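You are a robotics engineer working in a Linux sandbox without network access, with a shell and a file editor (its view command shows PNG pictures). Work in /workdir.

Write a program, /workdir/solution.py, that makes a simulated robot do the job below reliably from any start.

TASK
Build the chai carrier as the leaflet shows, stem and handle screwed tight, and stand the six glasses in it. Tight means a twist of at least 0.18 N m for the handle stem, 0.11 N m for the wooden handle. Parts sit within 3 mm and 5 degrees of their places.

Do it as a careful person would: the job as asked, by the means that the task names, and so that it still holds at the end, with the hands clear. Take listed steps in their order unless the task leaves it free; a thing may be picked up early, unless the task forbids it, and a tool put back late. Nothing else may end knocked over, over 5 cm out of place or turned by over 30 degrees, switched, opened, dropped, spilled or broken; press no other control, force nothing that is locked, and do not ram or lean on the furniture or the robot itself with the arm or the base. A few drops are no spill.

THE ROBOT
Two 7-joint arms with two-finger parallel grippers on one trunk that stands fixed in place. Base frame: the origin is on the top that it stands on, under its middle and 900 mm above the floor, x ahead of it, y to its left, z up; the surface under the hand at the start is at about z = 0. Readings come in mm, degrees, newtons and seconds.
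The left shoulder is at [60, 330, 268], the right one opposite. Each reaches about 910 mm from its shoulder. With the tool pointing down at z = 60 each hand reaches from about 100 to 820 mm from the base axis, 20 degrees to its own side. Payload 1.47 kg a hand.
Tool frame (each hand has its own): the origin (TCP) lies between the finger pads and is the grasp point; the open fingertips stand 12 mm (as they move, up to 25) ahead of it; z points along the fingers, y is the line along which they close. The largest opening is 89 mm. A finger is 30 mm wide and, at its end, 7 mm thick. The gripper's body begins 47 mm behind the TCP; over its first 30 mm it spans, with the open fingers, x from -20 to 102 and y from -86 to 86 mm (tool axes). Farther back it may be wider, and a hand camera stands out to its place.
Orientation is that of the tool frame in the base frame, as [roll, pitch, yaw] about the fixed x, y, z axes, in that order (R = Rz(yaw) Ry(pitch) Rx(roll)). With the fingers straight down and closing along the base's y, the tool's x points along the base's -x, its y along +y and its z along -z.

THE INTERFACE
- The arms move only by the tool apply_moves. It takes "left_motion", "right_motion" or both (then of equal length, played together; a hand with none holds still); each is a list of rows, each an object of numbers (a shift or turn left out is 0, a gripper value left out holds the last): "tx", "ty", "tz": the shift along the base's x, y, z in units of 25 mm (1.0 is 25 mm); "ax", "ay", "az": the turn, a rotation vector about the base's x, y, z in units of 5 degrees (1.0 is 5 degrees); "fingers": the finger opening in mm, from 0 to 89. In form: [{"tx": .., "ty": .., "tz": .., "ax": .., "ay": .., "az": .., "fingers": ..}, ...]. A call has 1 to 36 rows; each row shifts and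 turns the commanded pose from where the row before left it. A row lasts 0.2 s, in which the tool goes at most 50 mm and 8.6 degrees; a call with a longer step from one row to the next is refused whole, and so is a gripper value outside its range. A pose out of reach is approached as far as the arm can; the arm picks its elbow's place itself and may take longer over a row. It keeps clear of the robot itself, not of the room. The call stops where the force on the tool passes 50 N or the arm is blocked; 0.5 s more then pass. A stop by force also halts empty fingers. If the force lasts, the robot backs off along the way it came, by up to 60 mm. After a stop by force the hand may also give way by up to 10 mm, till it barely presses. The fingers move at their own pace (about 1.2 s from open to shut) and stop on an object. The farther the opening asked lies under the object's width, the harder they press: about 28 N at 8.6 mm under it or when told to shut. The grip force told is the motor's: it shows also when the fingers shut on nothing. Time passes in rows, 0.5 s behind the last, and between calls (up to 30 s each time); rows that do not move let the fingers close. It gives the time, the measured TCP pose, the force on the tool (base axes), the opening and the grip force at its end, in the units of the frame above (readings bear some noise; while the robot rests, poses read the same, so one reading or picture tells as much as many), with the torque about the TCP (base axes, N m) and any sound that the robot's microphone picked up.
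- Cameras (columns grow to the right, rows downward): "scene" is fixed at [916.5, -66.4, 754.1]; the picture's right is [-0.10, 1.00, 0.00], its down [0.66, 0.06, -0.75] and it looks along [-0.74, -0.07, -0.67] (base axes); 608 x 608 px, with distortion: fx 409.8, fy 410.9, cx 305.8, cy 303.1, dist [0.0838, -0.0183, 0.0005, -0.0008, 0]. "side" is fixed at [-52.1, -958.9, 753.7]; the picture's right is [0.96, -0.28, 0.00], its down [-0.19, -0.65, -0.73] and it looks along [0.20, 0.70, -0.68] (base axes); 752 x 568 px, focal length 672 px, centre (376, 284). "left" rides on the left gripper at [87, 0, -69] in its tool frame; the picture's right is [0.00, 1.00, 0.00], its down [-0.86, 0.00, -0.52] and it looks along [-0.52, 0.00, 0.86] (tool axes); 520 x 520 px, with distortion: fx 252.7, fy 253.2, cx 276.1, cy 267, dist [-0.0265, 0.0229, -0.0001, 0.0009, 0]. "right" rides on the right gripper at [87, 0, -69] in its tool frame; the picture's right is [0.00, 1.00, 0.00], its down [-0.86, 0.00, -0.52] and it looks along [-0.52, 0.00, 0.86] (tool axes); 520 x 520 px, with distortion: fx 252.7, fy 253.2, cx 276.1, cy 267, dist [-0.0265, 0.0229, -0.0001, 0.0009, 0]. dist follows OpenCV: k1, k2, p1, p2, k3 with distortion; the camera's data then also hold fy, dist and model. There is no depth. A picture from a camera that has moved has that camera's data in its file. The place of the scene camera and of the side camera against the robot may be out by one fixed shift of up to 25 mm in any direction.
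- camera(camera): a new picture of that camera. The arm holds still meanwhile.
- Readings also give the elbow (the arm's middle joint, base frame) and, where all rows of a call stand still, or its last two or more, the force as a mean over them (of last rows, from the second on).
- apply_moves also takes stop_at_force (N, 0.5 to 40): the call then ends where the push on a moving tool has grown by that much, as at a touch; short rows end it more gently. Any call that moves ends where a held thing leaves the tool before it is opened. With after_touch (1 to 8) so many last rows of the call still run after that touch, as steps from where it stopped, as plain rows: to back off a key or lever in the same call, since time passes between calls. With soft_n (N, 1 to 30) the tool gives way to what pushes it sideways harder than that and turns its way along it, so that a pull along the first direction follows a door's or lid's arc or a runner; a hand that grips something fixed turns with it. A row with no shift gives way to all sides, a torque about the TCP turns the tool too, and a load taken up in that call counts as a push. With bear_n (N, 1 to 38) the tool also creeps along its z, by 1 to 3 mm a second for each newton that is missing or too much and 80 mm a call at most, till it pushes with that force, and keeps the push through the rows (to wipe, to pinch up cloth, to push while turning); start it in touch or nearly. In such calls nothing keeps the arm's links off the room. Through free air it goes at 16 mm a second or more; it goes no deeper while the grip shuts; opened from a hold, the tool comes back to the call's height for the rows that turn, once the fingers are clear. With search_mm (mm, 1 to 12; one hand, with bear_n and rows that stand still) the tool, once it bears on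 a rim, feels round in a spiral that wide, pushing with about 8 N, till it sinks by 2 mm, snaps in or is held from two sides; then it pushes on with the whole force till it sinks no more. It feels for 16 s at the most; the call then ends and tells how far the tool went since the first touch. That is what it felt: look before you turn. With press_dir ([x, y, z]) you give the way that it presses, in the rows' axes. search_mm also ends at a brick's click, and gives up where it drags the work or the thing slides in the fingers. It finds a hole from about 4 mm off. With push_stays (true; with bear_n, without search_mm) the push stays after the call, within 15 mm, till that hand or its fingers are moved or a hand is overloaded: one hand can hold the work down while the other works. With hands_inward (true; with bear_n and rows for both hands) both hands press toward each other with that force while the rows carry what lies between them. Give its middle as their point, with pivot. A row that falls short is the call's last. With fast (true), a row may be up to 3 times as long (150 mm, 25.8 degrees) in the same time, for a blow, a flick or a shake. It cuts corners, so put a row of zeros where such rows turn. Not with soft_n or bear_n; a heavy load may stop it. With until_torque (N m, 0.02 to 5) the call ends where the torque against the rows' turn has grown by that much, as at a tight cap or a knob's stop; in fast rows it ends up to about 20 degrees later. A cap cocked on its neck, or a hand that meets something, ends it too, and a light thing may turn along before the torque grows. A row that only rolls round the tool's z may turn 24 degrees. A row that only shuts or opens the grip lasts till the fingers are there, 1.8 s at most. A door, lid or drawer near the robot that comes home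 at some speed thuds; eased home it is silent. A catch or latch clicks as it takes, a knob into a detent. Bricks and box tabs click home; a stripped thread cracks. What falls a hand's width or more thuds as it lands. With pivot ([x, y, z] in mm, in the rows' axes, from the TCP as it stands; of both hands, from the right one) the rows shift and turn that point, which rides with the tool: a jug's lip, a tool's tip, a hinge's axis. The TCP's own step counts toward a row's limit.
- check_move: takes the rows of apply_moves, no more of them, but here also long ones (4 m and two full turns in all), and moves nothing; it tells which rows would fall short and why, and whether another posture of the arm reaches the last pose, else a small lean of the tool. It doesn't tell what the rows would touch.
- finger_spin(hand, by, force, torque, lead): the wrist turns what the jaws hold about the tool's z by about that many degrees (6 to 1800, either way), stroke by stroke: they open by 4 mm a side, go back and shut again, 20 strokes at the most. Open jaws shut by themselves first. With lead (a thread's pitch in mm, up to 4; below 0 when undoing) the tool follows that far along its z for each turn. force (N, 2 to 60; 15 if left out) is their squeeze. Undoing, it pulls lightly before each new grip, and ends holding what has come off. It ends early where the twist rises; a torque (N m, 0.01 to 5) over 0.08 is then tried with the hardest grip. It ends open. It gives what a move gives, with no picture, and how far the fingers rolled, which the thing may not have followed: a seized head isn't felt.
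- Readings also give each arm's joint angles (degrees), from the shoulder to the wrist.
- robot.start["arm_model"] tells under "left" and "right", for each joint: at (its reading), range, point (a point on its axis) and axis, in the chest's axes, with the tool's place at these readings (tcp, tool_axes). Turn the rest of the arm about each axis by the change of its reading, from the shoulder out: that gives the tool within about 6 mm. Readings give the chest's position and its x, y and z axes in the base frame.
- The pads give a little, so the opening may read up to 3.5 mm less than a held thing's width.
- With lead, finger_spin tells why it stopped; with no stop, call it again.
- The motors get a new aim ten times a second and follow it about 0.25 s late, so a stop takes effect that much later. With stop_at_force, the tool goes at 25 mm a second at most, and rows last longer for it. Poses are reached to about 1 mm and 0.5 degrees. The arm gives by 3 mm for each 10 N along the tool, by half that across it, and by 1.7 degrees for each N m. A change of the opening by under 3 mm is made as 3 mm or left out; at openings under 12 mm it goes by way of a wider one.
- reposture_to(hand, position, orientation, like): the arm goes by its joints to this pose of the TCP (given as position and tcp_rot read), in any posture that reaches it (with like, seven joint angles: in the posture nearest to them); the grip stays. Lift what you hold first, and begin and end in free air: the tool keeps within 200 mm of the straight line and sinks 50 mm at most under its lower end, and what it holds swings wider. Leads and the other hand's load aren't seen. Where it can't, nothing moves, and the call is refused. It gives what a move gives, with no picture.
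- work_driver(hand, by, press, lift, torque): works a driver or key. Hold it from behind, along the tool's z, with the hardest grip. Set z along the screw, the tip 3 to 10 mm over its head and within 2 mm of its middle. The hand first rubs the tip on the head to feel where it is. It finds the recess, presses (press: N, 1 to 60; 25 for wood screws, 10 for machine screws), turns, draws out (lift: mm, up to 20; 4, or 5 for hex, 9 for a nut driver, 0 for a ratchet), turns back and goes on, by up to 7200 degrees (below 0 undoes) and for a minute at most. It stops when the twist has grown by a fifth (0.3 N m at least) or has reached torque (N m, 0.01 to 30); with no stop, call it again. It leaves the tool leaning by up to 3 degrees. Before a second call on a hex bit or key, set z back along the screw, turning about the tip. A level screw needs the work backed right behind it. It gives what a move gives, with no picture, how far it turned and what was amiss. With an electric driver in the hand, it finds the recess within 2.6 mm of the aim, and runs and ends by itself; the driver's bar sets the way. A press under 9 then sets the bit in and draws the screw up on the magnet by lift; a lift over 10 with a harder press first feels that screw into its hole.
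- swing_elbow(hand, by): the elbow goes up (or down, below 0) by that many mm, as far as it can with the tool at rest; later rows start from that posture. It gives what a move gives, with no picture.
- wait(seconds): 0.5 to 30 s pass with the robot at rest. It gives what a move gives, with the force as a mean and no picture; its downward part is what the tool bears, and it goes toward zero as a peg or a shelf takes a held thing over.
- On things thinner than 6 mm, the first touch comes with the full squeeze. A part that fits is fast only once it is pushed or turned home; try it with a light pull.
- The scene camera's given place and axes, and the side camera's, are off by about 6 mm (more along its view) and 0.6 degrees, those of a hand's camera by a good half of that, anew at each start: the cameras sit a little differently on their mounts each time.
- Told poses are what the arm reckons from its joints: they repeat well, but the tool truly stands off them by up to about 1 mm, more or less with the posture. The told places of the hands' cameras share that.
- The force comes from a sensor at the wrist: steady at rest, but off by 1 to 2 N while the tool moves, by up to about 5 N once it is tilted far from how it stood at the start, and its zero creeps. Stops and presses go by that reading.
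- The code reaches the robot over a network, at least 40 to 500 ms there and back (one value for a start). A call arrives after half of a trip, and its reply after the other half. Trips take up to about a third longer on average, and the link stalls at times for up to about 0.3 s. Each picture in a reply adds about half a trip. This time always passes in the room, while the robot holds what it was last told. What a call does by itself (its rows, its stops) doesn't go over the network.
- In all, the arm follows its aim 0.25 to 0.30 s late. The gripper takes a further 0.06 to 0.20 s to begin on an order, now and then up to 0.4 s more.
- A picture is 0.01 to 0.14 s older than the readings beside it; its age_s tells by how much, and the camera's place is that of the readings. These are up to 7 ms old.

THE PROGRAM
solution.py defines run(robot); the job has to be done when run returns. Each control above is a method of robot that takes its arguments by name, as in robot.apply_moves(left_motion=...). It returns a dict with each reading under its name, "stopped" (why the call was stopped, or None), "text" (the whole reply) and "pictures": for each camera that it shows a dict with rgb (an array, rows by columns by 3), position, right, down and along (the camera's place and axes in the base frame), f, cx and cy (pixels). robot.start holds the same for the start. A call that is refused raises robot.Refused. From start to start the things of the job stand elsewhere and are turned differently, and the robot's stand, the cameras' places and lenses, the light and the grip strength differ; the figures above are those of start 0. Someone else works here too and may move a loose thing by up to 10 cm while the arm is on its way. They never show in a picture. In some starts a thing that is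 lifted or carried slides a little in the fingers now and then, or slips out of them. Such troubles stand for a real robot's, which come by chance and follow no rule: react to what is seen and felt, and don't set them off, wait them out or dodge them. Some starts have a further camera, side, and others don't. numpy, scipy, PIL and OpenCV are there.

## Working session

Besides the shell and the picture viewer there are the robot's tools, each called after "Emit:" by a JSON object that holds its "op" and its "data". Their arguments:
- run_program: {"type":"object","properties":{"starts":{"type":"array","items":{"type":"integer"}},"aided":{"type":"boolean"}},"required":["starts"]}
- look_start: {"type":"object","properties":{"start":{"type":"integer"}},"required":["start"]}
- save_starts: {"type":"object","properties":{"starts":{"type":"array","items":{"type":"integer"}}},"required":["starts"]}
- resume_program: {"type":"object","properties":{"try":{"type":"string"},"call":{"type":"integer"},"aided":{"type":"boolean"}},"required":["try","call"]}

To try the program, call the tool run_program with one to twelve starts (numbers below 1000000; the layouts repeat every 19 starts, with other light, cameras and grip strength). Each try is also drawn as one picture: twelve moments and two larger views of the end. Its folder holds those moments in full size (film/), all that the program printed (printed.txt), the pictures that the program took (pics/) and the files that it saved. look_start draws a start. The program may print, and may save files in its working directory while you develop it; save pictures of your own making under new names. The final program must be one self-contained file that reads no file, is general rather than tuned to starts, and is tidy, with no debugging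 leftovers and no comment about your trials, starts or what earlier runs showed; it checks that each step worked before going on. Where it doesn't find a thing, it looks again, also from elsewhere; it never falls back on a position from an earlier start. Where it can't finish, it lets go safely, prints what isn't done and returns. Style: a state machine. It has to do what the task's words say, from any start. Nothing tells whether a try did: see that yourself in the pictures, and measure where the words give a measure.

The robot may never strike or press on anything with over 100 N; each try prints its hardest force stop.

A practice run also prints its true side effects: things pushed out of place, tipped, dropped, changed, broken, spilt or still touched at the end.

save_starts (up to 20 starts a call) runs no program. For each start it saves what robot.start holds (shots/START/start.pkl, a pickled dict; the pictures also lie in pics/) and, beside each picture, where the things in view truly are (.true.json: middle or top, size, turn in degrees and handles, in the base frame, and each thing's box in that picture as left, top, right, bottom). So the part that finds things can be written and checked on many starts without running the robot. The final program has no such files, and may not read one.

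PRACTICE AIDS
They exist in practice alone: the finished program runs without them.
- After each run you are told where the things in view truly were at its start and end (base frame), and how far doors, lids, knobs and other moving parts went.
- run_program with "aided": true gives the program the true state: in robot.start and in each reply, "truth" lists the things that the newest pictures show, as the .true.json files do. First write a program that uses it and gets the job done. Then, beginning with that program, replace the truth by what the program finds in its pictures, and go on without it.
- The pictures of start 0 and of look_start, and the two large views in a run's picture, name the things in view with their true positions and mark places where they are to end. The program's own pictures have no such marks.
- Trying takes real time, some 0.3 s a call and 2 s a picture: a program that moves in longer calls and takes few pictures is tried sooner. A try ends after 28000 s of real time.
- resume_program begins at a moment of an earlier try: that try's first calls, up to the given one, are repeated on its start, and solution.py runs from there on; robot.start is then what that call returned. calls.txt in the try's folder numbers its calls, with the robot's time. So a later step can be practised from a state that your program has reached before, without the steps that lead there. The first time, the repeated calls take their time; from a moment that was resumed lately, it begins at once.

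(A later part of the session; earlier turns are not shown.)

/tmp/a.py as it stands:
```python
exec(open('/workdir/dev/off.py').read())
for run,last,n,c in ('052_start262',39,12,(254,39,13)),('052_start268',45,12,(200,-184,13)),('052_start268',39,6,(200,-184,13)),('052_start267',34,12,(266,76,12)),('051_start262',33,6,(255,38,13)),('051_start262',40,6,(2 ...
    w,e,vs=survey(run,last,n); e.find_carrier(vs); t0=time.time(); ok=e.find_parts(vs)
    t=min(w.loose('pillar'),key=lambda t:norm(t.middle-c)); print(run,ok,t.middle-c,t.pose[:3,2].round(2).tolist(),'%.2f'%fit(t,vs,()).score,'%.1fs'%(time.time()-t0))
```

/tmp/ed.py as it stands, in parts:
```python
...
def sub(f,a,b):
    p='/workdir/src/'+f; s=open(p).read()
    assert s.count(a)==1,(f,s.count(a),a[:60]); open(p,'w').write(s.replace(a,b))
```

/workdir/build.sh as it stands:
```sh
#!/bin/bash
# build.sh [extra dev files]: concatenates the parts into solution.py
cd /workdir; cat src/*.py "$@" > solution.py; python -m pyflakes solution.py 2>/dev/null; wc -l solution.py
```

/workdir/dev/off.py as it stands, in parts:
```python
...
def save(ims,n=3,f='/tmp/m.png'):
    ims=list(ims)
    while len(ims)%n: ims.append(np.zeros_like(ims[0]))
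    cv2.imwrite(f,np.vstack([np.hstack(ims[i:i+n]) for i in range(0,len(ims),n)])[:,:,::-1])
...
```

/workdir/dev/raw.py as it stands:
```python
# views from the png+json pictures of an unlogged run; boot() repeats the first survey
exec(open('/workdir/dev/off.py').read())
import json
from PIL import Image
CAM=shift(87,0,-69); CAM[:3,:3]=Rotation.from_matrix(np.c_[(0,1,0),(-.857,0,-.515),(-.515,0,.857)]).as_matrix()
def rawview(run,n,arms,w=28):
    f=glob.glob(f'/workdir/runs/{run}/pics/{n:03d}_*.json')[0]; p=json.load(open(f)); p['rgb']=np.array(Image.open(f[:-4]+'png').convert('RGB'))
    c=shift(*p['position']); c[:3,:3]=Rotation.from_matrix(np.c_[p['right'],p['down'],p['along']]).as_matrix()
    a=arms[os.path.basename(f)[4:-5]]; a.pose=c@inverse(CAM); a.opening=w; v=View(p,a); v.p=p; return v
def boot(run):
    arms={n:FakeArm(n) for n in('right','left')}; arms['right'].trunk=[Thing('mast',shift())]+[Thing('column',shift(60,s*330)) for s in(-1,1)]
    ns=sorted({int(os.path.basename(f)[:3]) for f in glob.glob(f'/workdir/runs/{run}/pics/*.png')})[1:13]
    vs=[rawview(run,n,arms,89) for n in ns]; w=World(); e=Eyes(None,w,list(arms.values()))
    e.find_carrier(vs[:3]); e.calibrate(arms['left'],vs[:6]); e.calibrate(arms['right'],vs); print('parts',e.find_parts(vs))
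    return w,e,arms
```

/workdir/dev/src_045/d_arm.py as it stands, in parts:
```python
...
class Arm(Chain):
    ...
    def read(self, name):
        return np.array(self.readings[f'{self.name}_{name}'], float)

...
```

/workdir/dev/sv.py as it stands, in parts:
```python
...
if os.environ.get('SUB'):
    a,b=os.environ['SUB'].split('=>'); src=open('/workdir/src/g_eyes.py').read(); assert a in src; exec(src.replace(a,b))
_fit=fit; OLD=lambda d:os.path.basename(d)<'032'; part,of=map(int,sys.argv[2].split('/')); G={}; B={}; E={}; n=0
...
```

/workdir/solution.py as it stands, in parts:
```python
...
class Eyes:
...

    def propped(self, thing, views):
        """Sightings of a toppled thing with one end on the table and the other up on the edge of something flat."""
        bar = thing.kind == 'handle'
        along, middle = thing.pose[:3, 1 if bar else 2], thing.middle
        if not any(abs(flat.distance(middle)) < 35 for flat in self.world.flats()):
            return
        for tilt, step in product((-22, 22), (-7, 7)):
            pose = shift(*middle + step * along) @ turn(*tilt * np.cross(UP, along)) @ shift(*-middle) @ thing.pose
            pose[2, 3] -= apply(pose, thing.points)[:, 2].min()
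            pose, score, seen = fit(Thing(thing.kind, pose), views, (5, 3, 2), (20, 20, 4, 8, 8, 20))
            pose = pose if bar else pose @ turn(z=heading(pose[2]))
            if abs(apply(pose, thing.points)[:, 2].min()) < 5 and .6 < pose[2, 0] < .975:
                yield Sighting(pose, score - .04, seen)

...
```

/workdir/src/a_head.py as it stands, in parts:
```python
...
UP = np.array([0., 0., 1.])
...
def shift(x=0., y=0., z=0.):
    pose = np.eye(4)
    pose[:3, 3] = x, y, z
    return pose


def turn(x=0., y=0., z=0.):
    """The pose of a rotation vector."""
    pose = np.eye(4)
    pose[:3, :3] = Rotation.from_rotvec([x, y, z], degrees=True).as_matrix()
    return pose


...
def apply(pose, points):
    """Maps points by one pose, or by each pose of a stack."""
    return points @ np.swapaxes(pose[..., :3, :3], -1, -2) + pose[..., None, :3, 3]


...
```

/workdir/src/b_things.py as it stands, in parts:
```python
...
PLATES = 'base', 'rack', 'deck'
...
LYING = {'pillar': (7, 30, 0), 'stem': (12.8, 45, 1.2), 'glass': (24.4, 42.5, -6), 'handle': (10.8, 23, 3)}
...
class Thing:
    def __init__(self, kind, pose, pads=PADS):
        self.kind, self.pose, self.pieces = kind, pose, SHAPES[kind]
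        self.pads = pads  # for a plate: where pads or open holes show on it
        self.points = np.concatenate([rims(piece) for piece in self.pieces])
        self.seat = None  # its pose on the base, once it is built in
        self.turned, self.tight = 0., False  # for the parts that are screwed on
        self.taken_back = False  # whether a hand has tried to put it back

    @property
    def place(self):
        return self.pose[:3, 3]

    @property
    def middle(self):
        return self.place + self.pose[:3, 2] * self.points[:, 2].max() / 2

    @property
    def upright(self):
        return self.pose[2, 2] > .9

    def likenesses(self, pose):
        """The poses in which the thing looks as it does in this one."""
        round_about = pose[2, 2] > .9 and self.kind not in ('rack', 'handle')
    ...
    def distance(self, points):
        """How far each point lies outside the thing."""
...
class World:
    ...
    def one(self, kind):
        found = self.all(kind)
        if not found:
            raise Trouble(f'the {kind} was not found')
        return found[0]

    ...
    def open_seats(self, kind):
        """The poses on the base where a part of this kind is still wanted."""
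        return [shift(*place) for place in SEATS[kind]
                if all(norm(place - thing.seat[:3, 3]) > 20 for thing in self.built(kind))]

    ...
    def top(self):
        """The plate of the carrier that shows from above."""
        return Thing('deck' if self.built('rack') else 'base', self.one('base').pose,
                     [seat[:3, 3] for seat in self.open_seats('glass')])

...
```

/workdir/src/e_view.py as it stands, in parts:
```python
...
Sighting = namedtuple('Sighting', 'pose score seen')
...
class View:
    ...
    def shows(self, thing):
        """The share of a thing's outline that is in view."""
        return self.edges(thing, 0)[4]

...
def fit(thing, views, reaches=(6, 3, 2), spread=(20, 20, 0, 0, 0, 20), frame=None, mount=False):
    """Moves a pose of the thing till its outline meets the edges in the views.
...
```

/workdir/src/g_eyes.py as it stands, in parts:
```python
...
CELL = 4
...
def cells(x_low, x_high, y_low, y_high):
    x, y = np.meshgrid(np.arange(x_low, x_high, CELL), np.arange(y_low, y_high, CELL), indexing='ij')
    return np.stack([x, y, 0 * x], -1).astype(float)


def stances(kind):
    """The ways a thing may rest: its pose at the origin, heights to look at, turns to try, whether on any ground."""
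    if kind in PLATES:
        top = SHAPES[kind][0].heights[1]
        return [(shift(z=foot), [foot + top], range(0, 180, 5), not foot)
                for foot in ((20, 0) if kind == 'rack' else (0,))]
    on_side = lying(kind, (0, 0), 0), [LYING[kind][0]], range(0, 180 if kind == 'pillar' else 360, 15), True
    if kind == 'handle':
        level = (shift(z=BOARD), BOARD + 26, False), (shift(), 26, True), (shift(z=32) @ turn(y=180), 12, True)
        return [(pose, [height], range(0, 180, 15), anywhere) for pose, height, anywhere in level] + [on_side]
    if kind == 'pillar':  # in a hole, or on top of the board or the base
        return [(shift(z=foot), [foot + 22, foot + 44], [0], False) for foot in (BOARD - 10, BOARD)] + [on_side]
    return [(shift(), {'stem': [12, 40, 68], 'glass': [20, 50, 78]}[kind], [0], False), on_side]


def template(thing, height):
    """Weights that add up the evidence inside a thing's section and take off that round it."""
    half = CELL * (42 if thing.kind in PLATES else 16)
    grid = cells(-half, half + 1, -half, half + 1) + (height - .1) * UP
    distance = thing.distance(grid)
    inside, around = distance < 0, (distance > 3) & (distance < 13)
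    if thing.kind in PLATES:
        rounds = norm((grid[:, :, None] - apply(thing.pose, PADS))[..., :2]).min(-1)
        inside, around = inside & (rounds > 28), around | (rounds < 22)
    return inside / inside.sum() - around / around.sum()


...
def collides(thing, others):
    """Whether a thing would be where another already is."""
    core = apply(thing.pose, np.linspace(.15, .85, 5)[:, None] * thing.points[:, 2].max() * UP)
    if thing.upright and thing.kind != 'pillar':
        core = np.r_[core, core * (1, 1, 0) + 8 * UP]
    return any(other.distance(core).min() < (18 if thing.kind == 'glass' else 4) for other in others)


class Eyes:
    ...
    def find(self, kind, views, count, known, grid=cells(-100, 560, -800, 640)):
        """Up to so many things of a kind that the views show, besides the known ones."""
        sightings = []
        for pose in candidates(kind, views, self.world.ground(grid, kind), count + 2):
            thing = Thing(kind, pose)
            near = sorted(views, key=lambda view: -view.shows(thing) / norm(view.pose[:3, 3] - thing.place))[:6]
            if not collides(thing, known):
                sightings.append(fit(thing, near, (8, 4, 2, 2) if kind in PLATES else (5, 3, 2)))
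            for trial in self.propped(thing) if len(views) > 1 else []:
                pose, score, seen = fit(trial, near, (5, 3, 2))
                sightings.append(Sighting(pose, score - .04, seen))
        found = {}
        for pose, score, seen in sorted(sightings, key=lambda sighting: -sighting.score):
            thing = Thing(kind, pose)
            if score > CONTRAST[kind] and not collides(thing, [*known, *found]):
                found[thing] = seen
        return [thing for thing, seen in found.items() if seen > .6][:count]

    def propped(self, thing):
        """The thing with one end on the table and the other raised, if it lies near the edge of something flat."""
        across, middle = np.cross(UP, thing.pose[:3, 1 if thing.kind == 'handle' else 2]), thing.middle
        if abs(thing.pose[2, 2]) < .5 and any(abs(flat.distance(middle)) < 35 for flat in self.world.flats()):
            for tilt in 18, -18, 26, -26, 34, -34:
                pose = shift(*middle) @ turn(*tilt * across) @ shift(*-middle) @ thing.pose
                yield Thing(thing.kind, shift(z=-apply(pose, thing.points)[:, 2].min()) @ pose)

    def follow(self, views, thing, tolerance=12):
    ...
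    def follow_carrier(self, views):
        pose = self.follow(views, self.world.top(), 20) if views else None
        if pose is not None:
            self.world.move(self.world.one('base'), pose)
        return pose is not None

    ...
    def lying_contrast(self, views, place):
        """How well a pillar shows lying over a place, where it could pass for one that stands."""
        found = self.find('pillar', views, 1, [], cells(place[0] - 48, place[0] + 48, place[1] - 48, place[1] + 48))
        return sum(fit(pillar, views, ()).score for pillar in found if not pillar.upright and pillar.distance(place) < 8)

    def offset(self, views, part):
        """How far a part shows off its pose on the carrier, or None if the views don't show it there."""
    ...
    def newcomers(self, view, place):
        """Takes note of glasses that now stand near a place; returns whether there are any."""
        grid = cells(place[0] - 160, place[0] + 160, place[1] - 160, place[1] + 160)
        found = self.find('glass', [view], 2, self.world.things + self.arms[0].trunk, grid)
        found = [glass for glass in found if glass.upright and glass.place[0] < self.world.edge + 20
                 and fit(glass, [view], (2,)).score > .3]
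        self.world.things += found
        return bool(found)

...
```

```bash
cd /workdir; export OMP_NUM_THREADS=1 OPENBLAS_NUM_THREADS=1; python - <<'E'
exec(open('/tmp/ed.py').read())
sub('b_things.py','''    @property
    def upright(self):''','''    @property
    def core(self):
        """Points along the axis, short of its ends."""
        return self.place + np.outer(np.linspace(.3, 1.7, 9), self.middle - self.place)

    @property
    def upright(self):''')
sub('g_eyes.py','''    core = apply(thing.pose, np.linspace(.15, .85, 5)[:, None] * thing.points[:, 2].max() * UP)
''','''    core = thing.core
''')
sub('g_eyes.py','''            for trial in self.propped(thing) if len(views) > 1 else []:
                pose, score, seen = fit(trial, near, (5, 3, 2))
                sightings.append(Sighting(pose, score - .04, seen))
''','''            if len(views) > 1 and abs(pose[2, 2]) < .5:
                sightings += self.propped(thing, near)
''')
sub('g_eyes.py','''    def propped(self, thing):
        """The thing with one end on the table and the other raised, if it lies near the edge of something flat."""
        across, middle = np.cross(UP, thing.pose[:3, 1 if thing.kind == 'handle' else 2]), thing.middle
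        if abs(thing.pose[2, 2]) < .5 and any(abs(flat.distance(middle)) < 35 for flat in self.world.flats()):
            for tilt in 18, -18, 26, -26, 34, -34:
                pose = shift(*middle) @ turn(*tilt * across) @ shift(*-middle) @ thing.pose
                yield Thing(thing.kind, shift(z=-apply(pose, thing.points)[:, 2].min()) @ pose)
''','''    def propped(self, thing, views):
        """Sightings of a toppled thing with one end on the table and the other on the edge of something flat."""
        across, middle = np.cross(UP, thing.pose[:3, 1 if thing.kind == 'handle' else 2]), thing.middle
        flats = [flat for flat in self.world.flats() if abs(flat.distance(middle)) < 35]
        for tilt in (18, -18, 26, -26, 34, -34) if flats else ():
            pose = shift(*middle) @ turn(*tilt * across) @ shift(*-middle) @ thing.pose
            pose = shift(z=-apply(pose, thing.points)[:, 2].min()) @ pose
            pose, score, seen = fit(Thing(thing.kind, pose), views, (5, 3, 2))
            gap = min(flat.distance(Thing(thing.kind, pose).core).min() for flat in flats) - LYING[thing.kind][0]
            yield Sighting(pose, score - .04 - .015 * max(gap, 0), seen)
''')
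sub('g_eyes.py','''        found = self.find('pillar', views, 1, [], cells(place[0] - 48, place[0] + 48, place[1] - 48, place[1] + 48))
        return sum(fit(pillar, views, ()).score for pillar in found if not pillar.upright and pillar.distance(place) < 8)
''','''        found = [pillar for pillar in self.find('pillar', views, 1, [], cells_round(place, 48)) if not pillar.upright]
        return sum(fit(pillar, views, ()).score for pillar in found if pillar.distance(place) < 8)
''')
sub('g_eyes.py','''def stances(kind):''','''def cells_round(place, reach):
    return cells(place[0] - reach, place[0] + reach, place[1] - reach, place[1] + reach)


def stances(kind):''')
sub('g_eyes.py','''        grid = cells(place[0] - 160, place[0] + 160, place[1] - 160, place[1] + 160)
        found = self.find('glass', [view], 2, self.world.things + self.arms[0].trunk, grid)
''','''        found = self.find('glass', [view], 2, self.world.things + self.arms[0].trunk, cells_round(place, 160))
''')
sub('g_eyes.py','''    half = CELL * (42 if thing.kind in PLATES else 16)
''','''    half = CELL * (42 if thing.kind in PLATES else 16)
''')
E
grep -n product src/*.py; python /tmp/a.py
```

```text
src/a_head.py:8:from itertools import product
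052_start262 True [-0.6  2.2  0.1] [-0.12, 0.94, -0.31] 0.49 8.9s
052_start268 True [-1.4  0.6  0.1] [0.93, -0.19, 0.31] 0.47 9.9s
052_start268 True [ 5.8 -0.3  3.7] [0.89, -0.15, 0.44] 0.48 8.5s
052_start267 True [-0.   3.1 -5. ] [-0.26, 0.97, 0.0] 0.42 9.3s
051_start262 True [ 0.9 -3.4  3.7] [-0.1, 0.89, -0.44] 0.47 5.4s
051_start262 True [ 0.9 -0.9  3.7] [-0.1, 0.89, -0.44] 0.48 5.4s
051_start265 True [-6.6 -0.4  3.7] [0.9, 0.01, -0.44] 0.53 6.8s
051_start265 True [-6.4 -0.4  3.7] [0.9, 0.0, -0.44] 0.52 6.0s
051_start262 True [ 3.8 -1.4  1.1] [-0.8, 0.22, -0.56] 0.63 8.3s
051_start263 True [ 1.9 -0.7  2.1] [0.81, -0.17, 0.56] 0.61 9.1s
051_start267 True [ 1.1 -1.4 -0.3] [0.89, -0.09, 0.44] 0.65 8.2s
051_start267 True [ 1.9 -4.2  0. ] [-0.29, 0.96, 0.0] 0.45 8.2s
052_start264 True [ 1.7 -1.   1.7] [-0.84, 0.31, -0.44] 0.73 7.7s
```

```bash
cd /workdir; export OMP_NUM_THREADS=1 OPENBLAS_NUM_THREADS=1; sed -i '/^from itertools import product/d' src/a_head.py; awk 'length>120{print FILENAME": "FNR}' src/*.py; (timeout 560 python dev/sv.py '04[1-4]_*' 0/2 > /tmp/sv0.txt 2>&1 &) ; timeout 560 python dev/sv.py '04[1-4]_*' 1/2 > /tmp/sv1.txt 2>&1; sleep 5; cat /tmp/sv0.txt /tmp/sv1.txt
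```

```text
60 surveys
base err 0.7/2.1 good [0.0, 0.0, 0.0] bad [0]
rack err 1.2/2.4 good [0.58, 0.6, 0.65] bad [0.37, 0.37, 0.37]
handle err 1.1/2.8 good [0.67, 0.69, 0.72] bad [0.41, 0.41, 0.42]
stem err 1.0/2.3 good [0.44, 0.46, 0.6] bad [0.34, 0.34, 0.35]
pillar err 1.0/3.8 good [0.41, 0.52, 0.65] bad [0.35, 0.36, 0.37]
glass err 1.2/3.4 good [0.29, 0.35, 0.42] bad [0.15, 0.19, 0.19]
```

```bash
cd /workdir; sleep 20; cat /tmp/sv0.txt; echo ---; cat /tmp/sv1.txt; pgrep -f sv.py; ls runs/045_start412/pics | sed -n '20,60p' | grep png | tr '\n' ' '
```

```text
65 surveys
base err 0.8/1.6 good [0.0, 0.0, 0.0] bad [0]
rack err 1.4/2.3 good [0.58, 0.6, 0.65] bad [0.35, 0.35, 0.35]
handle err 1.5/3.2 good [0.61, 0.65, 0.72] bad [0.42, 0.43, 0.43]
stem err 1.0/3.4 good [0.46, 0.47, 0.65] bad [0.34, 0.35, 0.37]
pillar err 1.2/2.8 good [0.5, 0.56, 0.66] bad [0.36, 0.37, 0.37]
glass err 1.2/3.3 good [0.29, 0.36, 0.43] bad [0.1, 0.16, 0.19]
---
60 surveys
base err 0.7/2.1 good [0.0, 0.0, 0.0] bad [0]
rack err 1.2/2.4 good [0.58, 0.6, 0.65] bad [0.37, 0.37, 0.37]
handle err 1.1/2.8 good [0.67, 0.69, 0.72] bad [0.41, 0.41, 0.42]
stem err 1.0/2.3 good [0.44, 0.46, 0.6] bad [0.34, 0.34, 0.35]
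pillar err 1.0/3.8 good [0.41, 0.52, 0.65] bad [0.35, 0.36, 0.37]
glass err 1.2/3.4 good [0.29, 0.35, 0.42] bad [0.15, 0.19, 0.19]
027_left.png 035_right.png 038_right.png 042_right.png 045_right.png 048_right.png 050_right.png 062_left.png 087_right.png 099_right.png 110_right.png 120_right.png 131_right.png 136_right.png 147_right.png 157_right.png 162_right.png 172_right.png 183_right.png 188_right.png 197_right.png 
```

```bash
cd /workdir; export OMP_NUM_THREADS=1 OPENBLAS_NUM_THREADS=1; ls runs/045_start412/pics | grep png | sed -n '14,40p' | tr '\n' ' '; cat > /tmp/d.py <<'E'
exec(open('/workdir/dev/raw.py').read())
run='045_start412'; w,e,arms=boot(run)
ns=sorted({int(os.path.basename(f)[:3]) for f in glob.glob(f'/workdir/runs/{run}/pics/*.png')})[13:34]
for n in ns:
    v=rawview(run,n,arms); ok=v.shows(w.top())>.15 and e.follow_carrier([v]); b=w.one('base')
    print(n,ok,[('-' if v.shows(t)<=.5 else 'Y' if e.offset([v],t) is not None else 'n') for t in [Thing('pillar',b.pose@s) for s in w.open_seats('pillar')]])
E
python /tmp/d.py
```

```text
045_right.png 048_right.png 050_right.png 062_left.png 087_right.png 099_right.png 110_right.png 120_right.png 131_right.png 136_right.png 147_right.png 157_right.png 162_right.png 172_right.png 183_right.png 188_right.png 197_right.png 245_right.png 248_right.png 250_right.png 252_right.png 255_right.png 261_right.png 271_right.png 281_right.png 286_right.png 294_right.png parts True
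62 True ['n', 'n', '-', 'n']
87 True ['n', '-', '-', '-']
99 False ['-', '-', '-', '-']
110 False ['-', '-', '-', '-']
120 True ['n', '-', '-', '-']
131 True ['Y', '-', '-', '-']
136 True ['-', 'n', '-', '-']
147 True ['-', 'n', 'n', 'n']
157 True ['-', 'n', 'Y', 'n']
162 True ['Y', '-', '-', '-']
172 True ['-', '-', 'Y', 'n']
183 True ['-', '-', 'Y', 'Y']
188 True ['Y', '-', 'Y', '-']
197 True ['-', 'n', '-', '-']
245 True ['-', 'n', '-', '-']
248 True ['Y', 'n', 'Y', '-']
250 True ['Y', '-', 'Y', 'Y']
252 True ['n', 'Y', '-', 'Y']
255 True ['-', '-', 'Y', 'Y']
261 True ['Y', '-', '-', '-']
271 False ['-', '-', 'Y', 'Y']
```

```bash
cd /workdir; export OMP_NUM_THREADS=1 OPENBLAS_NUM_THREADS=1; cat > /tmp/d.py <<'E'
exec(open('/workdir/dev/raw.py').read())
run='045_start412'; w,e,arms=boot(run)
for n in 62,87,120,131: e.follow_carrier([rawview(run,n,arms)])
for ns in (248,250,252),(245,),(252,):
    vs=[rawview(run,n,arms) for n in ns]; e.follow_carrier(vs); b=w.one('base')
    for t in [Thing('pillar',b.pose@s) for s in w.open_seats('pillar')]:
        us=[v for v in vs if v.shows(t)>.5]
        if us: print(ns,len(us),'%.2f %.2f'%(fit(t,us,(3,2,2),(2,2,0,0,0,0)).score,e.lying_contrast(us,t.place+17*UP)),e.offset(vs,t))
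E
python /tmp/d.py
```

```text
parts True
(248, 250, 252) 3 0.34 0.00 [ 0.6 -0.   0. ]
(248, 250, 252) 2 0.27 0.73 None
(248, 250, 252) 2 0.37 0.00 [-0.1  0.1  0. ]
(248, 250, 252) 2 0.49 0.00 [-0.2 -0.4  0. ]
(245,) 1 0.26 0.64 None
(252,) 1 0.08 0.00 None
(252,) 1 0.39 0.70 [-0.5  0.1  0. ]
(252,) 1 0.44 0.00 [-0.1 -0.7  0. ]
```

```bash
cd /workdir; ./build.sh dev/x_log.py dev/x_prop.py; cat dev/tr.sh
```

```text
1900 solution.py
#!/bin/bash
# tr.sh RUN: the events of each start
for d in $(ls -d /workdir/runs/$1_* | sort -V); do echo "== $(basename $d)"; grep "RESULT\|TROUBLE\|NEWCOMER\|EVENT\|END\|ORACLE\|SLID\|PECKS\|MISSED\|screwed\|set_aside\|roll_out\|DROP\|retake\|ODD\|slide_base\|put_back\|parts False" $d/log.txt | cut -c1-${2:-150}; echo "   refusals: $(grep -c REFUSED $d/log.txt)"; done
```

Emit:
{"op": "run_program", "data": {"starts": [262,268,271,272], "aided": true}}

```text
start 262: the program ran to its end; ended at 664 s after 363 calls; force stops 0; side effects: none; picture: runs/053_start262/film.png
truly, at the start (base frame, mm): carrier base middle [255.0, -114.0, 39.0], turned -83.0 degrees; glass rack middle [211.0, -417.0, 23.0], turned -94.0 degrees; brass pillar middle [429.0, -280.0, 36.0], turned 90.0 degrees; brass pillar middle [429.0, -320.0, 36.0], turned 90.0 degrees; brass pillar middle [429.0, -360.0, 36.0], turned 90.0 degrees; brass pillar middle [429.0, -400.0, 36.0], turned 90.0 degrees; chai glass middle [261.0, 97.0, 43.0], turned 105.0 degrees; chai glass middle [314.0, 233.0, 43.0], turned 57.0 degrees; chai glass middle [272.0, 357.0, 43.0], turned 153.0 degrees; chai glass middle [77.0, 141.0, 43.0], turned -77.0 degrees; chai glass middle [417.0, -53.0, 43.0], turned -53.0 degrees; chai glass middle [373.0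, 82.0, 43.0], turned 102.0 degrees; handle stem middle [401.0, 313.0, 13.0], turned 80.0 degrees; wooden handle middle [429.0, -452.0, 32.0], turned 0.0 degrees; leaflet middle [604.0, 36.0, 133.0], turned -94.0 degrees; watering can middle [650.0, -320.0, 105.0], turned 160.0 degrees
truly, at the end (base frame, mm): carrier base middle [255.0, -114.0, 39.0], turned -83.0 degrees; glass rack middle [255.0, -115.0, 59.0], turned 97.0 degrees; brass pillar middle [198.0, -241.0, 36.0], turned -148.0 degrees; brass pillar middle [341.0, -222.0, 36.0], turned -14.0 degrees; brass pillar middle [312.0, 12.0, 36.0], turned -109.0 degrees; brass pillar middle [168.0, -6.0, 36.0], turned -113.0 degrees; chai glass middle [245.0, 180.0, 43.0], turned -111.0 degrees; chai glass middle [314.0, 233.0, 43.0], turned 57.0 degrees; chai glass middle [272.0, 357.0, 43.0], turned 153.0 degrees; chai glass middle [77.0, 141.0, 43.0], turned -77.0 degrees; chai glass middle [110.0, 61.0, 43.0], turned -143.0 degrees; chai glass middle [373.0, 82.0, 43.0], turned 102.0 degrees; handle stem middle [169.0, 106.0, 45.0], turned -90.0 degrees; wooden handle middle [429.0, -452.0, 32.0], turned 0.0 degrees; leaflet middle [604.0, 36.0, 133.0], turned -94.0 degrees; plate rest middle [211.0, -418.0, 10.0], turned -94.0 degrees
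troubles 2

start 268: the program ran to its end; ended at 1043 s after 588 calls; force stops 0; side effects: none; picture: runs/053_start268/film.png
truly, at the start (base frame, mm): carrier base middle [224.0, -250.0, 39.0], turned -90.0 degrees; glass rack middle [133.0, -550.0, 23.0], turned -99.0 degrees; brass pillar middle [379.0, -430.0, 36.0], turned 90.0 degrees; brass pillar middle [379.0, -470.0, 36.0], turned 90.0 degrees; brass pillar middle [379.0, -510.0, 36.0], turned 90.0 degrees; brass pillar middle [379.0, -550.0, 36.0], turned 90.0 degrees; chai glass middle [362.0, -279.0, 43.0], turned 113.0 degrees; chai glass middle [288.0, -67.0, 43.0], turned -70.0 degrees; chai glass middle [48.0, -233.0, 43.0], turned 19.0 degrees; chai glass middle [359.0, 25.0, 43.0], turned 133.0 degrees; chai glass middle [366.0, 123.0, 43.0], turned -93.0 degrees; chai glass middle [215.0, 155.0, 43.0], turned 175.0 degrees; handle stem middle [149.0, 40.0, 13.0], turned -113.0 degrees; wooden handle middle [379.0, -602.0, 32.0], turned 0.0 degrees; leaflet middle [540.0, -106.0, 133.0], turned -82.0 degrees; watering can middle [600.0, -470.0, 105.0], turned 160.0 degrees
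truly, at the end (base frame, mm): carrier base middle [312.0, -249.0, 39.0], turned -90.0 degrees; glass rack middle [133.0, -550.0, 23.0], turned -99.0 degrees; brass pillar middle [241.0, -368.0, 36.0], turned -2.0 degrees; brass pillar middle [215.0, -503.0, 7.0], turned 57.0 degrees; brass pillar middle [239.0, -132.0, 36.0], turned 151.0 degrees; brass pillar middle [385.0, -367.0, 36.0], turned 91.0 degrees; chai glass middle [259.0, 60.0, 43.0], turned -133.0 degrees; chai glass middle [288.0, -67.0, 43.0], turned -70.0 degrees; chai glass middle [48.0, -233.0, 43.0], turned 19.0 degrees; chai glass middle [359.0, 25.0, 43.0], turned 133.0 degrees; chai glass middle [366.0, 123.0, 43.0], turned -93.0 degrees; chai glass middle [215.0, 155.0, 43.0], turned 175.0 degrees; handle stem middle [125.0, -90.0, 45.0], turned -33.0 degrees; wooden handle middle [377.0, -601.0, 32.0], turned 0.0 degrees; leaflet middle [540.0, -106.0, 133.0], turned -82.0 degrees
Not done: pillar (1), rack (1), stem (1), glass (6), handle (1), tightening the stem, tightening the handle
Last troubles: no loose pillar was found; no loose pillar was found; no loose pillar was found
troubles 10

start 271: the program ran to its end; ended at 1093 s after 597 calls; force stops 0; side effects: none; picture: runs/053_start271/film.png
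truly, at the start (base frame, mm): carrier base middle [221.0, -56.0, 39.0], turned -7.0 degrees; glass rack middle [244.0, -347.0, 23.0], turned -69.0 degrees; brass pillar middle [429.0, -180.0, 36.0], turned 90.0 degrees; brass pillar middle [429.0, -220.0, 36.0], turned 90.0 degrees; brass pillar middle [429.0, -260.0, 36.0], turned 90.0 degrees; brass pillar middle [429.0, -300.0, 36.0], turned 90.0 degrees; chai glass middle [190.0, 123.0, 43.0], turned -155.0 degrees; chai glass middle [234.0, 437.0, 43.0], turned 175.0 degrees; chai glass middle [83.0, 170.0, 43.0], turned 114.0 degrees; chai glass middle [356.0, 220.0, 43.0], turned -152.0 degrees; chai glass middle [395.0, 304.0, 43.0], turned 179.0 degrees; chai glass middle [288.0, 317.0, 43.0], turned 150.0 degrees; handle stem middle [242.0, 226.0, 13.0], turned -167.0 degrees; wooden handle middle [429.0, -352.0, 32.0], turned 0.0 degrees; watering can middle [650.0, -220.0, 105.0], turned 160.0 degrees; spray bottle trigger middle [767.0, 106.0, 225.0], turned to -0.0 degrees (shut 0.0, open 20.0)
truly, at the end (base frame, mm): carrier base middle [221.0, -55.0, 39.0], turned -7.0 degrees; glass rack middle [243.0, -347.0, 23.0], turned -69.0 degrees; brass pillar middle [329.0, -140.0, 36.0], turned 53.0 degrees; brass pillar middle [347.0, 2.0, 36.0], turned 12.0 degrees; brass pillar middle [112.0, 31.0, 36.0], turned -90.0 degrees; brass pillar middle [350.0, -348.0, 7.0], turned -139.0 degrees; chai glass middle [411.0, 60.0, 43.0], turned -153.0 degrees; chai glass middle [234.0, 437.0, 43.0], turned 175.0 degrees; chai glass middle [83.0, 170.0, 43.0], turned 114.0 degrees; chai glass middle [356.0, 220.0, 43.0], turned -152.0 degrees; chai glass middle [395.0, 304.0, 43.0], turned 179.0 degrees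; chai glass middle [288.0, 317.0, 43.0], turned 150.0 degrees; handle stem middle [335.0, 107.0, 45.0], turned -83.0 degrees; wooden handle middle [430.0, -352.0, 32.0], turned 2.0 degrees; plate rest middle [243.0, -347.0, 10.0], turned -69.0 degrees
truly, parts that move: spray bottle trigger turns from 0 (shut) to 20 (open) degrees: -0 at the start, -0 to -0 on the way, -0 at the end
Not done: pillar (1), rack (1), stem (1), glass (6), handle (1), tightening the stem, tightening the handle
Last troubles: no finger reaches the pillar; no finger reaches the pillar; no finger reaches the pillar
troubles 10

start 272: the program ran to its end; ended at 674 s after 393 calls; force stops 0; side effects: none; picture: runs/053_start272/film.png
truly, at the start (base frame, mm): carrier base middle [264.0, -110.0, 39.0], turned -92.0 degrees; glass rack middle [239.0, -436.0, 23.0], turned -107.0 degrees; brass pillar middle [427.0, -281.0, 36.0], turned 89.0 degrees; brass pillar middle [426.0, -321.0, 36.0], turned 89.0 degrees; brass pillar middle [426.0, -361.0, 36.0], turned 89.0 degrees; brass pillar middle [425.0, -401.0, 36.0], turned 89.0 degrees; chai glass middle [131.0, 163.0, 43.0], turned -2.0 degrees; chai glass middle [308.0, 261.0, 43.0], turned 82.0 degrees; chai glass middle [416.0, 57.0, 43.0], turned -105.0 degrees; chai glass middle [334.0, 124.0, 43.0], turned 3.0 degrees; chai glass middle [121.0, 59.0, 43.0], turned -168.0 degrees; chai glass middle [416.0, 244.0, 43.0], turned 175.0 degrees; handle stem middle [423.0, 322.0, 13.0], turned 24.0 degrees; wooden handle middle [424.0, -453.0, 32.0], turned -1.0 degrees; leaflet middle [607.0, 44.0, 133.0], turned -89.0 degrees; watering can middle [650.0, -320.0, 105.0], turned 160.0 degrees
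truly, at the end (base frame, mm): carrier base middle [264.0, -110.0, 39.0], turned -92.0 degrees; glass rack middle [264.0, -110.0, 59.0], turned 88.0 degrees; brass pillar middle [341.0, 5.0, 36.0], turned -25.0 degrees; brass pillar middle [332.0, -231.0, 36.0], turned -5.0 degrees; brass pillar middle [197.0, 10.0, 36.0], turned -145.0 degrees; brass pillar middle [188.0, -225.0, 36.0], turned -179.0 degrees; chai glass middle [131.0, 163.0, 43.0], turned -2.0 degrees; chai glass middle [308.0, 261.0, 43.0], turned 82.0 degrees; chai glass middle [416.0, 57.0, 43.0], turned -105.0 degrees; chai glass middle [334.0, 124.0, 43.0], turned 3.0 degrees; chai glass middle [121.0, 59.0, 43.0], turned -168.0 degrees; chai glass middle [416.0, 244.0, 43.0], turned 175.0 degrees; handle stem middle [213.0, 106.0, 45.0], turned -80.0 degrees; wooden handle middle [424.0, -453.0, 32.0], turned -1.0 degrees; leaflet middle [607.0, 44.0, 133.0], turned -89.0 degrees; parts board middle [425.0, -371.0, 12.0], turned -91.0 degrees
truly, parts that move: spray bottle trigger turns from 0 (shut) to 20 (open) degrees: -0 at the start, -0 to -0 on the way, -0 at the end
troubles 3
```

```bash
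cd /workdir; for d in runs/038_* runs/045_*; do echo "$(basename $d): $(head -c 250 $d/printed.txt | tr '\n' '|')"; done; dev/tr.sh 053 130 | grep -v refusals | tail -70
```

```text
038_start400: The chai carrier is built and the six glasses stand in it.|
038_start401: Not done: pillar (1), rack (1), stem (1), glass (6), handle (1), tightening the stem, tightening the handle|Last troubles: no loose pillar was found; no loose pillar was found; no loose pillar was found|
038_start402: The chai carrier is built and the six glasses stand in it.|
038_start403: The chai carrier is built and the six glasses stand in it.|
038_start404: The chai carrier is built and the six glasses stand in it.|
038_start405: Not done: glass (1), handle (1), tightening the handle|Last troubles: no loose glass was found; no loose glass was found; no loose glass was found|
038_start406: The chai carrier is built and the six glasses stand in it.|
038_start407: The chai carrier is built and the six glasses stand in it.|
038_start408: The chai carrier is built and the six glasses stand in it.|
038_start409: The chai carrier is built and the six glasses stand in it.|
038_start410: The chai carrier is built and the six glasses stand in it.|
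038_start411: The chai carrier is built and the six glasses stand in it.|
045_start412: The chai carrier is built and the six glasses stand in it.|
045_start413: The chai carrier is built and the six glasses stand in it.|
045_start414: Not done: pillar (1), rack (1), stem (1), glass (6), handle (1), tightening the stem, tightening the handle|Last troubles: no finger reaches the pillar; no finger reaches the pillar; no finger reaches the pillar|
045_start415: The chai carrier is built and the six glasses stand in it.|
045_start416: The chai carrier is built and the six glasses stand in it.|
045_start417: The chai carrier is built and the six glasses stand in it.|
045_start418: The chai carrier is built and the six glasses stand in it.|
045_start419: The chai carrier is built and the six glasses stand in it.|
045_start420: The chai carrier is built and the six glasses stand in it.|
045_start421: The chai carrier is built and the six glasses stand in it.|
045_start422: The chai carrier is built and the six glasses stand in it.|
045_start423: The chai carrier is built and the six glasses stand in it.|
 864.8 TROUBLE in fit_part : no loose pillar was found
 907.8   parts False base[ 313. -250.   39.] pillar[ 241. -369.   36.]* pillar[ 385. -368.   36.]* pillar[ 240. -133.   36.]* rack
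 952.3   parts False base[ 313. -250.   39.] pillar[ 241. -369.   36.]* pillar[ 385. -368.   36.]* pillar[ 240. -133.   36.]* rack
 952.3 TROUBLE in fit_part : no loose pillar was found
 997.7   parts False base[ 313. -250.   39.] pillar[ 241. -368.   36.]* pillar[ 385. -368.   36.]* pillar[ 240. -132.   36.]* rack
1043.0   parts False base[ 313. -250.   39.] pillar[ 241. -369.   36.]* pillar[ 385. -368.   36.]* pillar[ 240. -133.   36.]* rack
1043.0 TROUBLE in fit_part : no loose pillar was found
1043.0 END troubles 10 real 1172 cpu 149
== 053_start271
  63.3 set_aside stem[242. 226.  13.]
 110.4 set_aside stem[380. 105.  13.]
 157.4 DROP: slide 17 lean 15
 170.1   lowered 16.5 SLID [-0.2 -0.1] F [-0.3 -0.6 -0.1]
 178.4   PECKS [-0.4 -1.1]
 190.8 DROP: slide 18 lean 30
 204.5   lowered 18.4 SLID [-0.3 -0.1] F [ 0.1 -0.1  0.6]
 250.0 DROP pillar against base [228.5  47.    1.5]
 254.3 TROUBLE in fit_part : injected drop
 323.4 DROP pillar against board [ 374.3 -302.2    1.5]
 327.7 TROUBLE in fit_part : injected drop
 414.3 set_aside glass[190. 125.  42.] 
 481.7 set_aside pillar[ 348. -348.    7.]
 481.7 roll_out pillar[ 348. -348.    7.]
 481.7 TROUBLE in roll_out : no finger reaches the pillar
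 525.7 set_aside pillar[ 348. -347.    7.]
 525.7 roll_out pillar[ 348. -347.    7.]
 525.7 TROUBLE in roll_out : no finger reaches the pillar
 622.4 set_aside pillar[ 347. -347.   13.]
 622.4 roll_out pillar[ 347. -347.   13.]
 636.7   picture 65 roll_out
 647.7 set_aside pillar[ 355. -344.   13.]
 647.7 roll_out pillar[ 355. -344.   13.]
 651.9   picture 66 roll_out
 663.7 set_aside pillar[ 367. -338.   13.]
 663.7 roll_out pillar[ 367. -338.   13.]
 667.3   picture 67 roll_out
 667.3 TROUBLE in roll_out : the pillar is not where it was
 707.3 set_aside pillar[ 348. -348.    7.]
 707.3 roll_out pillar[ 348. -348.    7.]
 707.3 TROUBLE in roll_out : no finger reaches the pillar
 802.6 set_aside pillar[ 348. -347.    7.]
 802.6 roll_out pillar[ 348. -347.    7.]
 802.6 TROUBLE in roll_out : no finger reaches the pillar
 899.0 set_aside pillar[ 348. -347.    7.]
 899.0 roll_out pillar[ 348. -347.    7.]
 899.0 TROUBLE in roll_out : no finger reaches the pillar
 996.8 set_aside pillar[ 348. -347.    7.]
 996.8 roll_out pillar[ 348. -347.    7.]
 996.8 TROUBLE in roll_out : no finger reaches the pillar
1092.9 set_aside pillar[ 348. -347.    7.]
1092.9 roll_out pillar[ 348. -347.    7.]
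1092.9 TROUBLE in roll_out : no finger reaches the pillar
1092.9 END troubles 10 real 1255 cpu 174
== 053_start272
  66.6 set_aside stem[423. 322.  13.]
 109.4   lowered 4.0 SLID [0. 0.] F [-0.2 -0.3 -1.2]
 112.9 set_aside stem[110. -75.  13.]
 178.4 DROP pillar against base [ 373.8 -126.7    1.5]
 182.6 TROUBLE in fit_part : injected drop
 240.6 DROP: slide 17 lean 30
 254.4   lowered 17.1 SLID [-0.3  0.3] F [ 0.5  0.4 -0.1]
 275.1 DROP: slide 10 lean 30
 290.0   lowered 9.6 SLID [ 0.1 -0.3] F [0.6 0.2 0.2]
 333.2 DROP pillar against board [ 376.9 -398.1    1.5]
 337.5 TROUBLE in fit_part : injected drop
 475.5 set_aside pillar[ 285. -269.    7.]
 494.2   EVENT apply_moves stopped in row 5 (left hand): the held thing left the tool; the commanded pose is now the measured one 
 494.2 TROUBLE in set_aside : stopped in row 5 (left hand): the held thing left the tool; the commanded pose is now the measured o
 530.9 set_aside pillar[ 283. -269.    7.]
 674.4 END troubles 3 real 836 cpu 81
```

```bash
cd /workdir; ls runs/045_start414 runs/045_start414/film | head -40; python - <<'E'
from PIL import Image
ims=[Image.open(f'/workdir/runs/{r}/film.png') for r in ('038_start401','045_start414','053_start268','053_start271')]
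print([i.size for i in ims])
E
```

```text
runs/045_start414:
calls.txt
film
film.png
pics
printed.txt
solution.py

runs/045_start414/film:
00_0s.png
01_31s.png
02_81s.png
03_107s.png
04_135s.png
05_199s.png
06_249s.png
07_352s.png
08_446s.png
09_556s.png
10_765s.png
11_827s.png
[(1280, 1000), (1280, 1000), (1280, 1000), (1280, 1000)]
```

View /workdir/runs/045_start414/film.png

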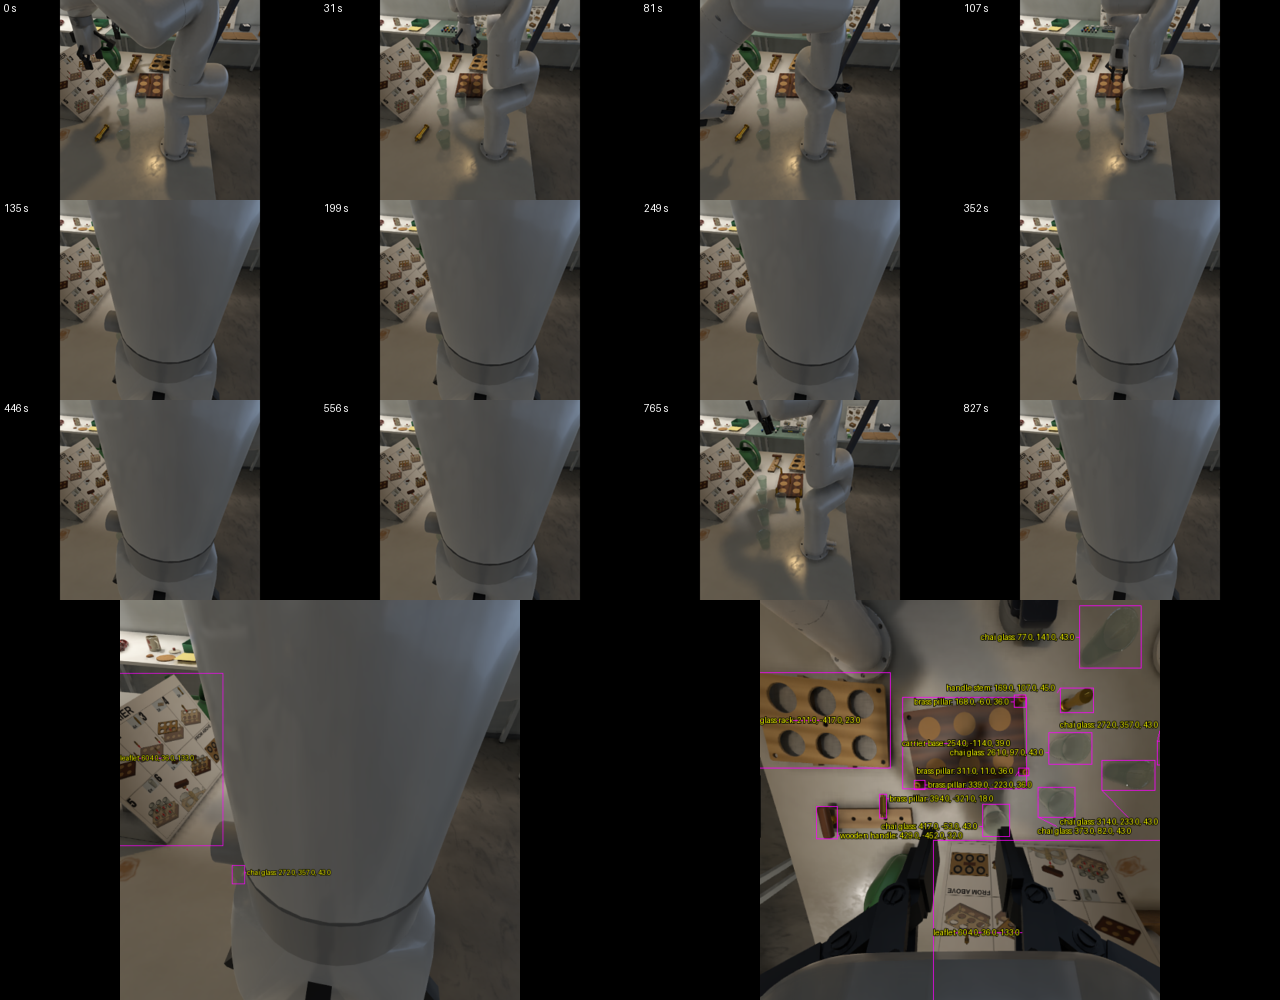

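```bash
cd /workdir; python - <<'E'
from PIL import Image
ims=[Image.open(f'/workdir/runs/{r}/film.png').crop((760,600,1160,1000)).resize((600,600)) for r in ('038_start401','038_start405','053_start268','053_start271')]
o=Image.new('RGB',(1200,1200))
for k,i in enumerate(ims): o.paste(i,(600*(k%2),600*(k//2)))
o.save('/tmp/m.png')
E
```

```text
(no output)
```

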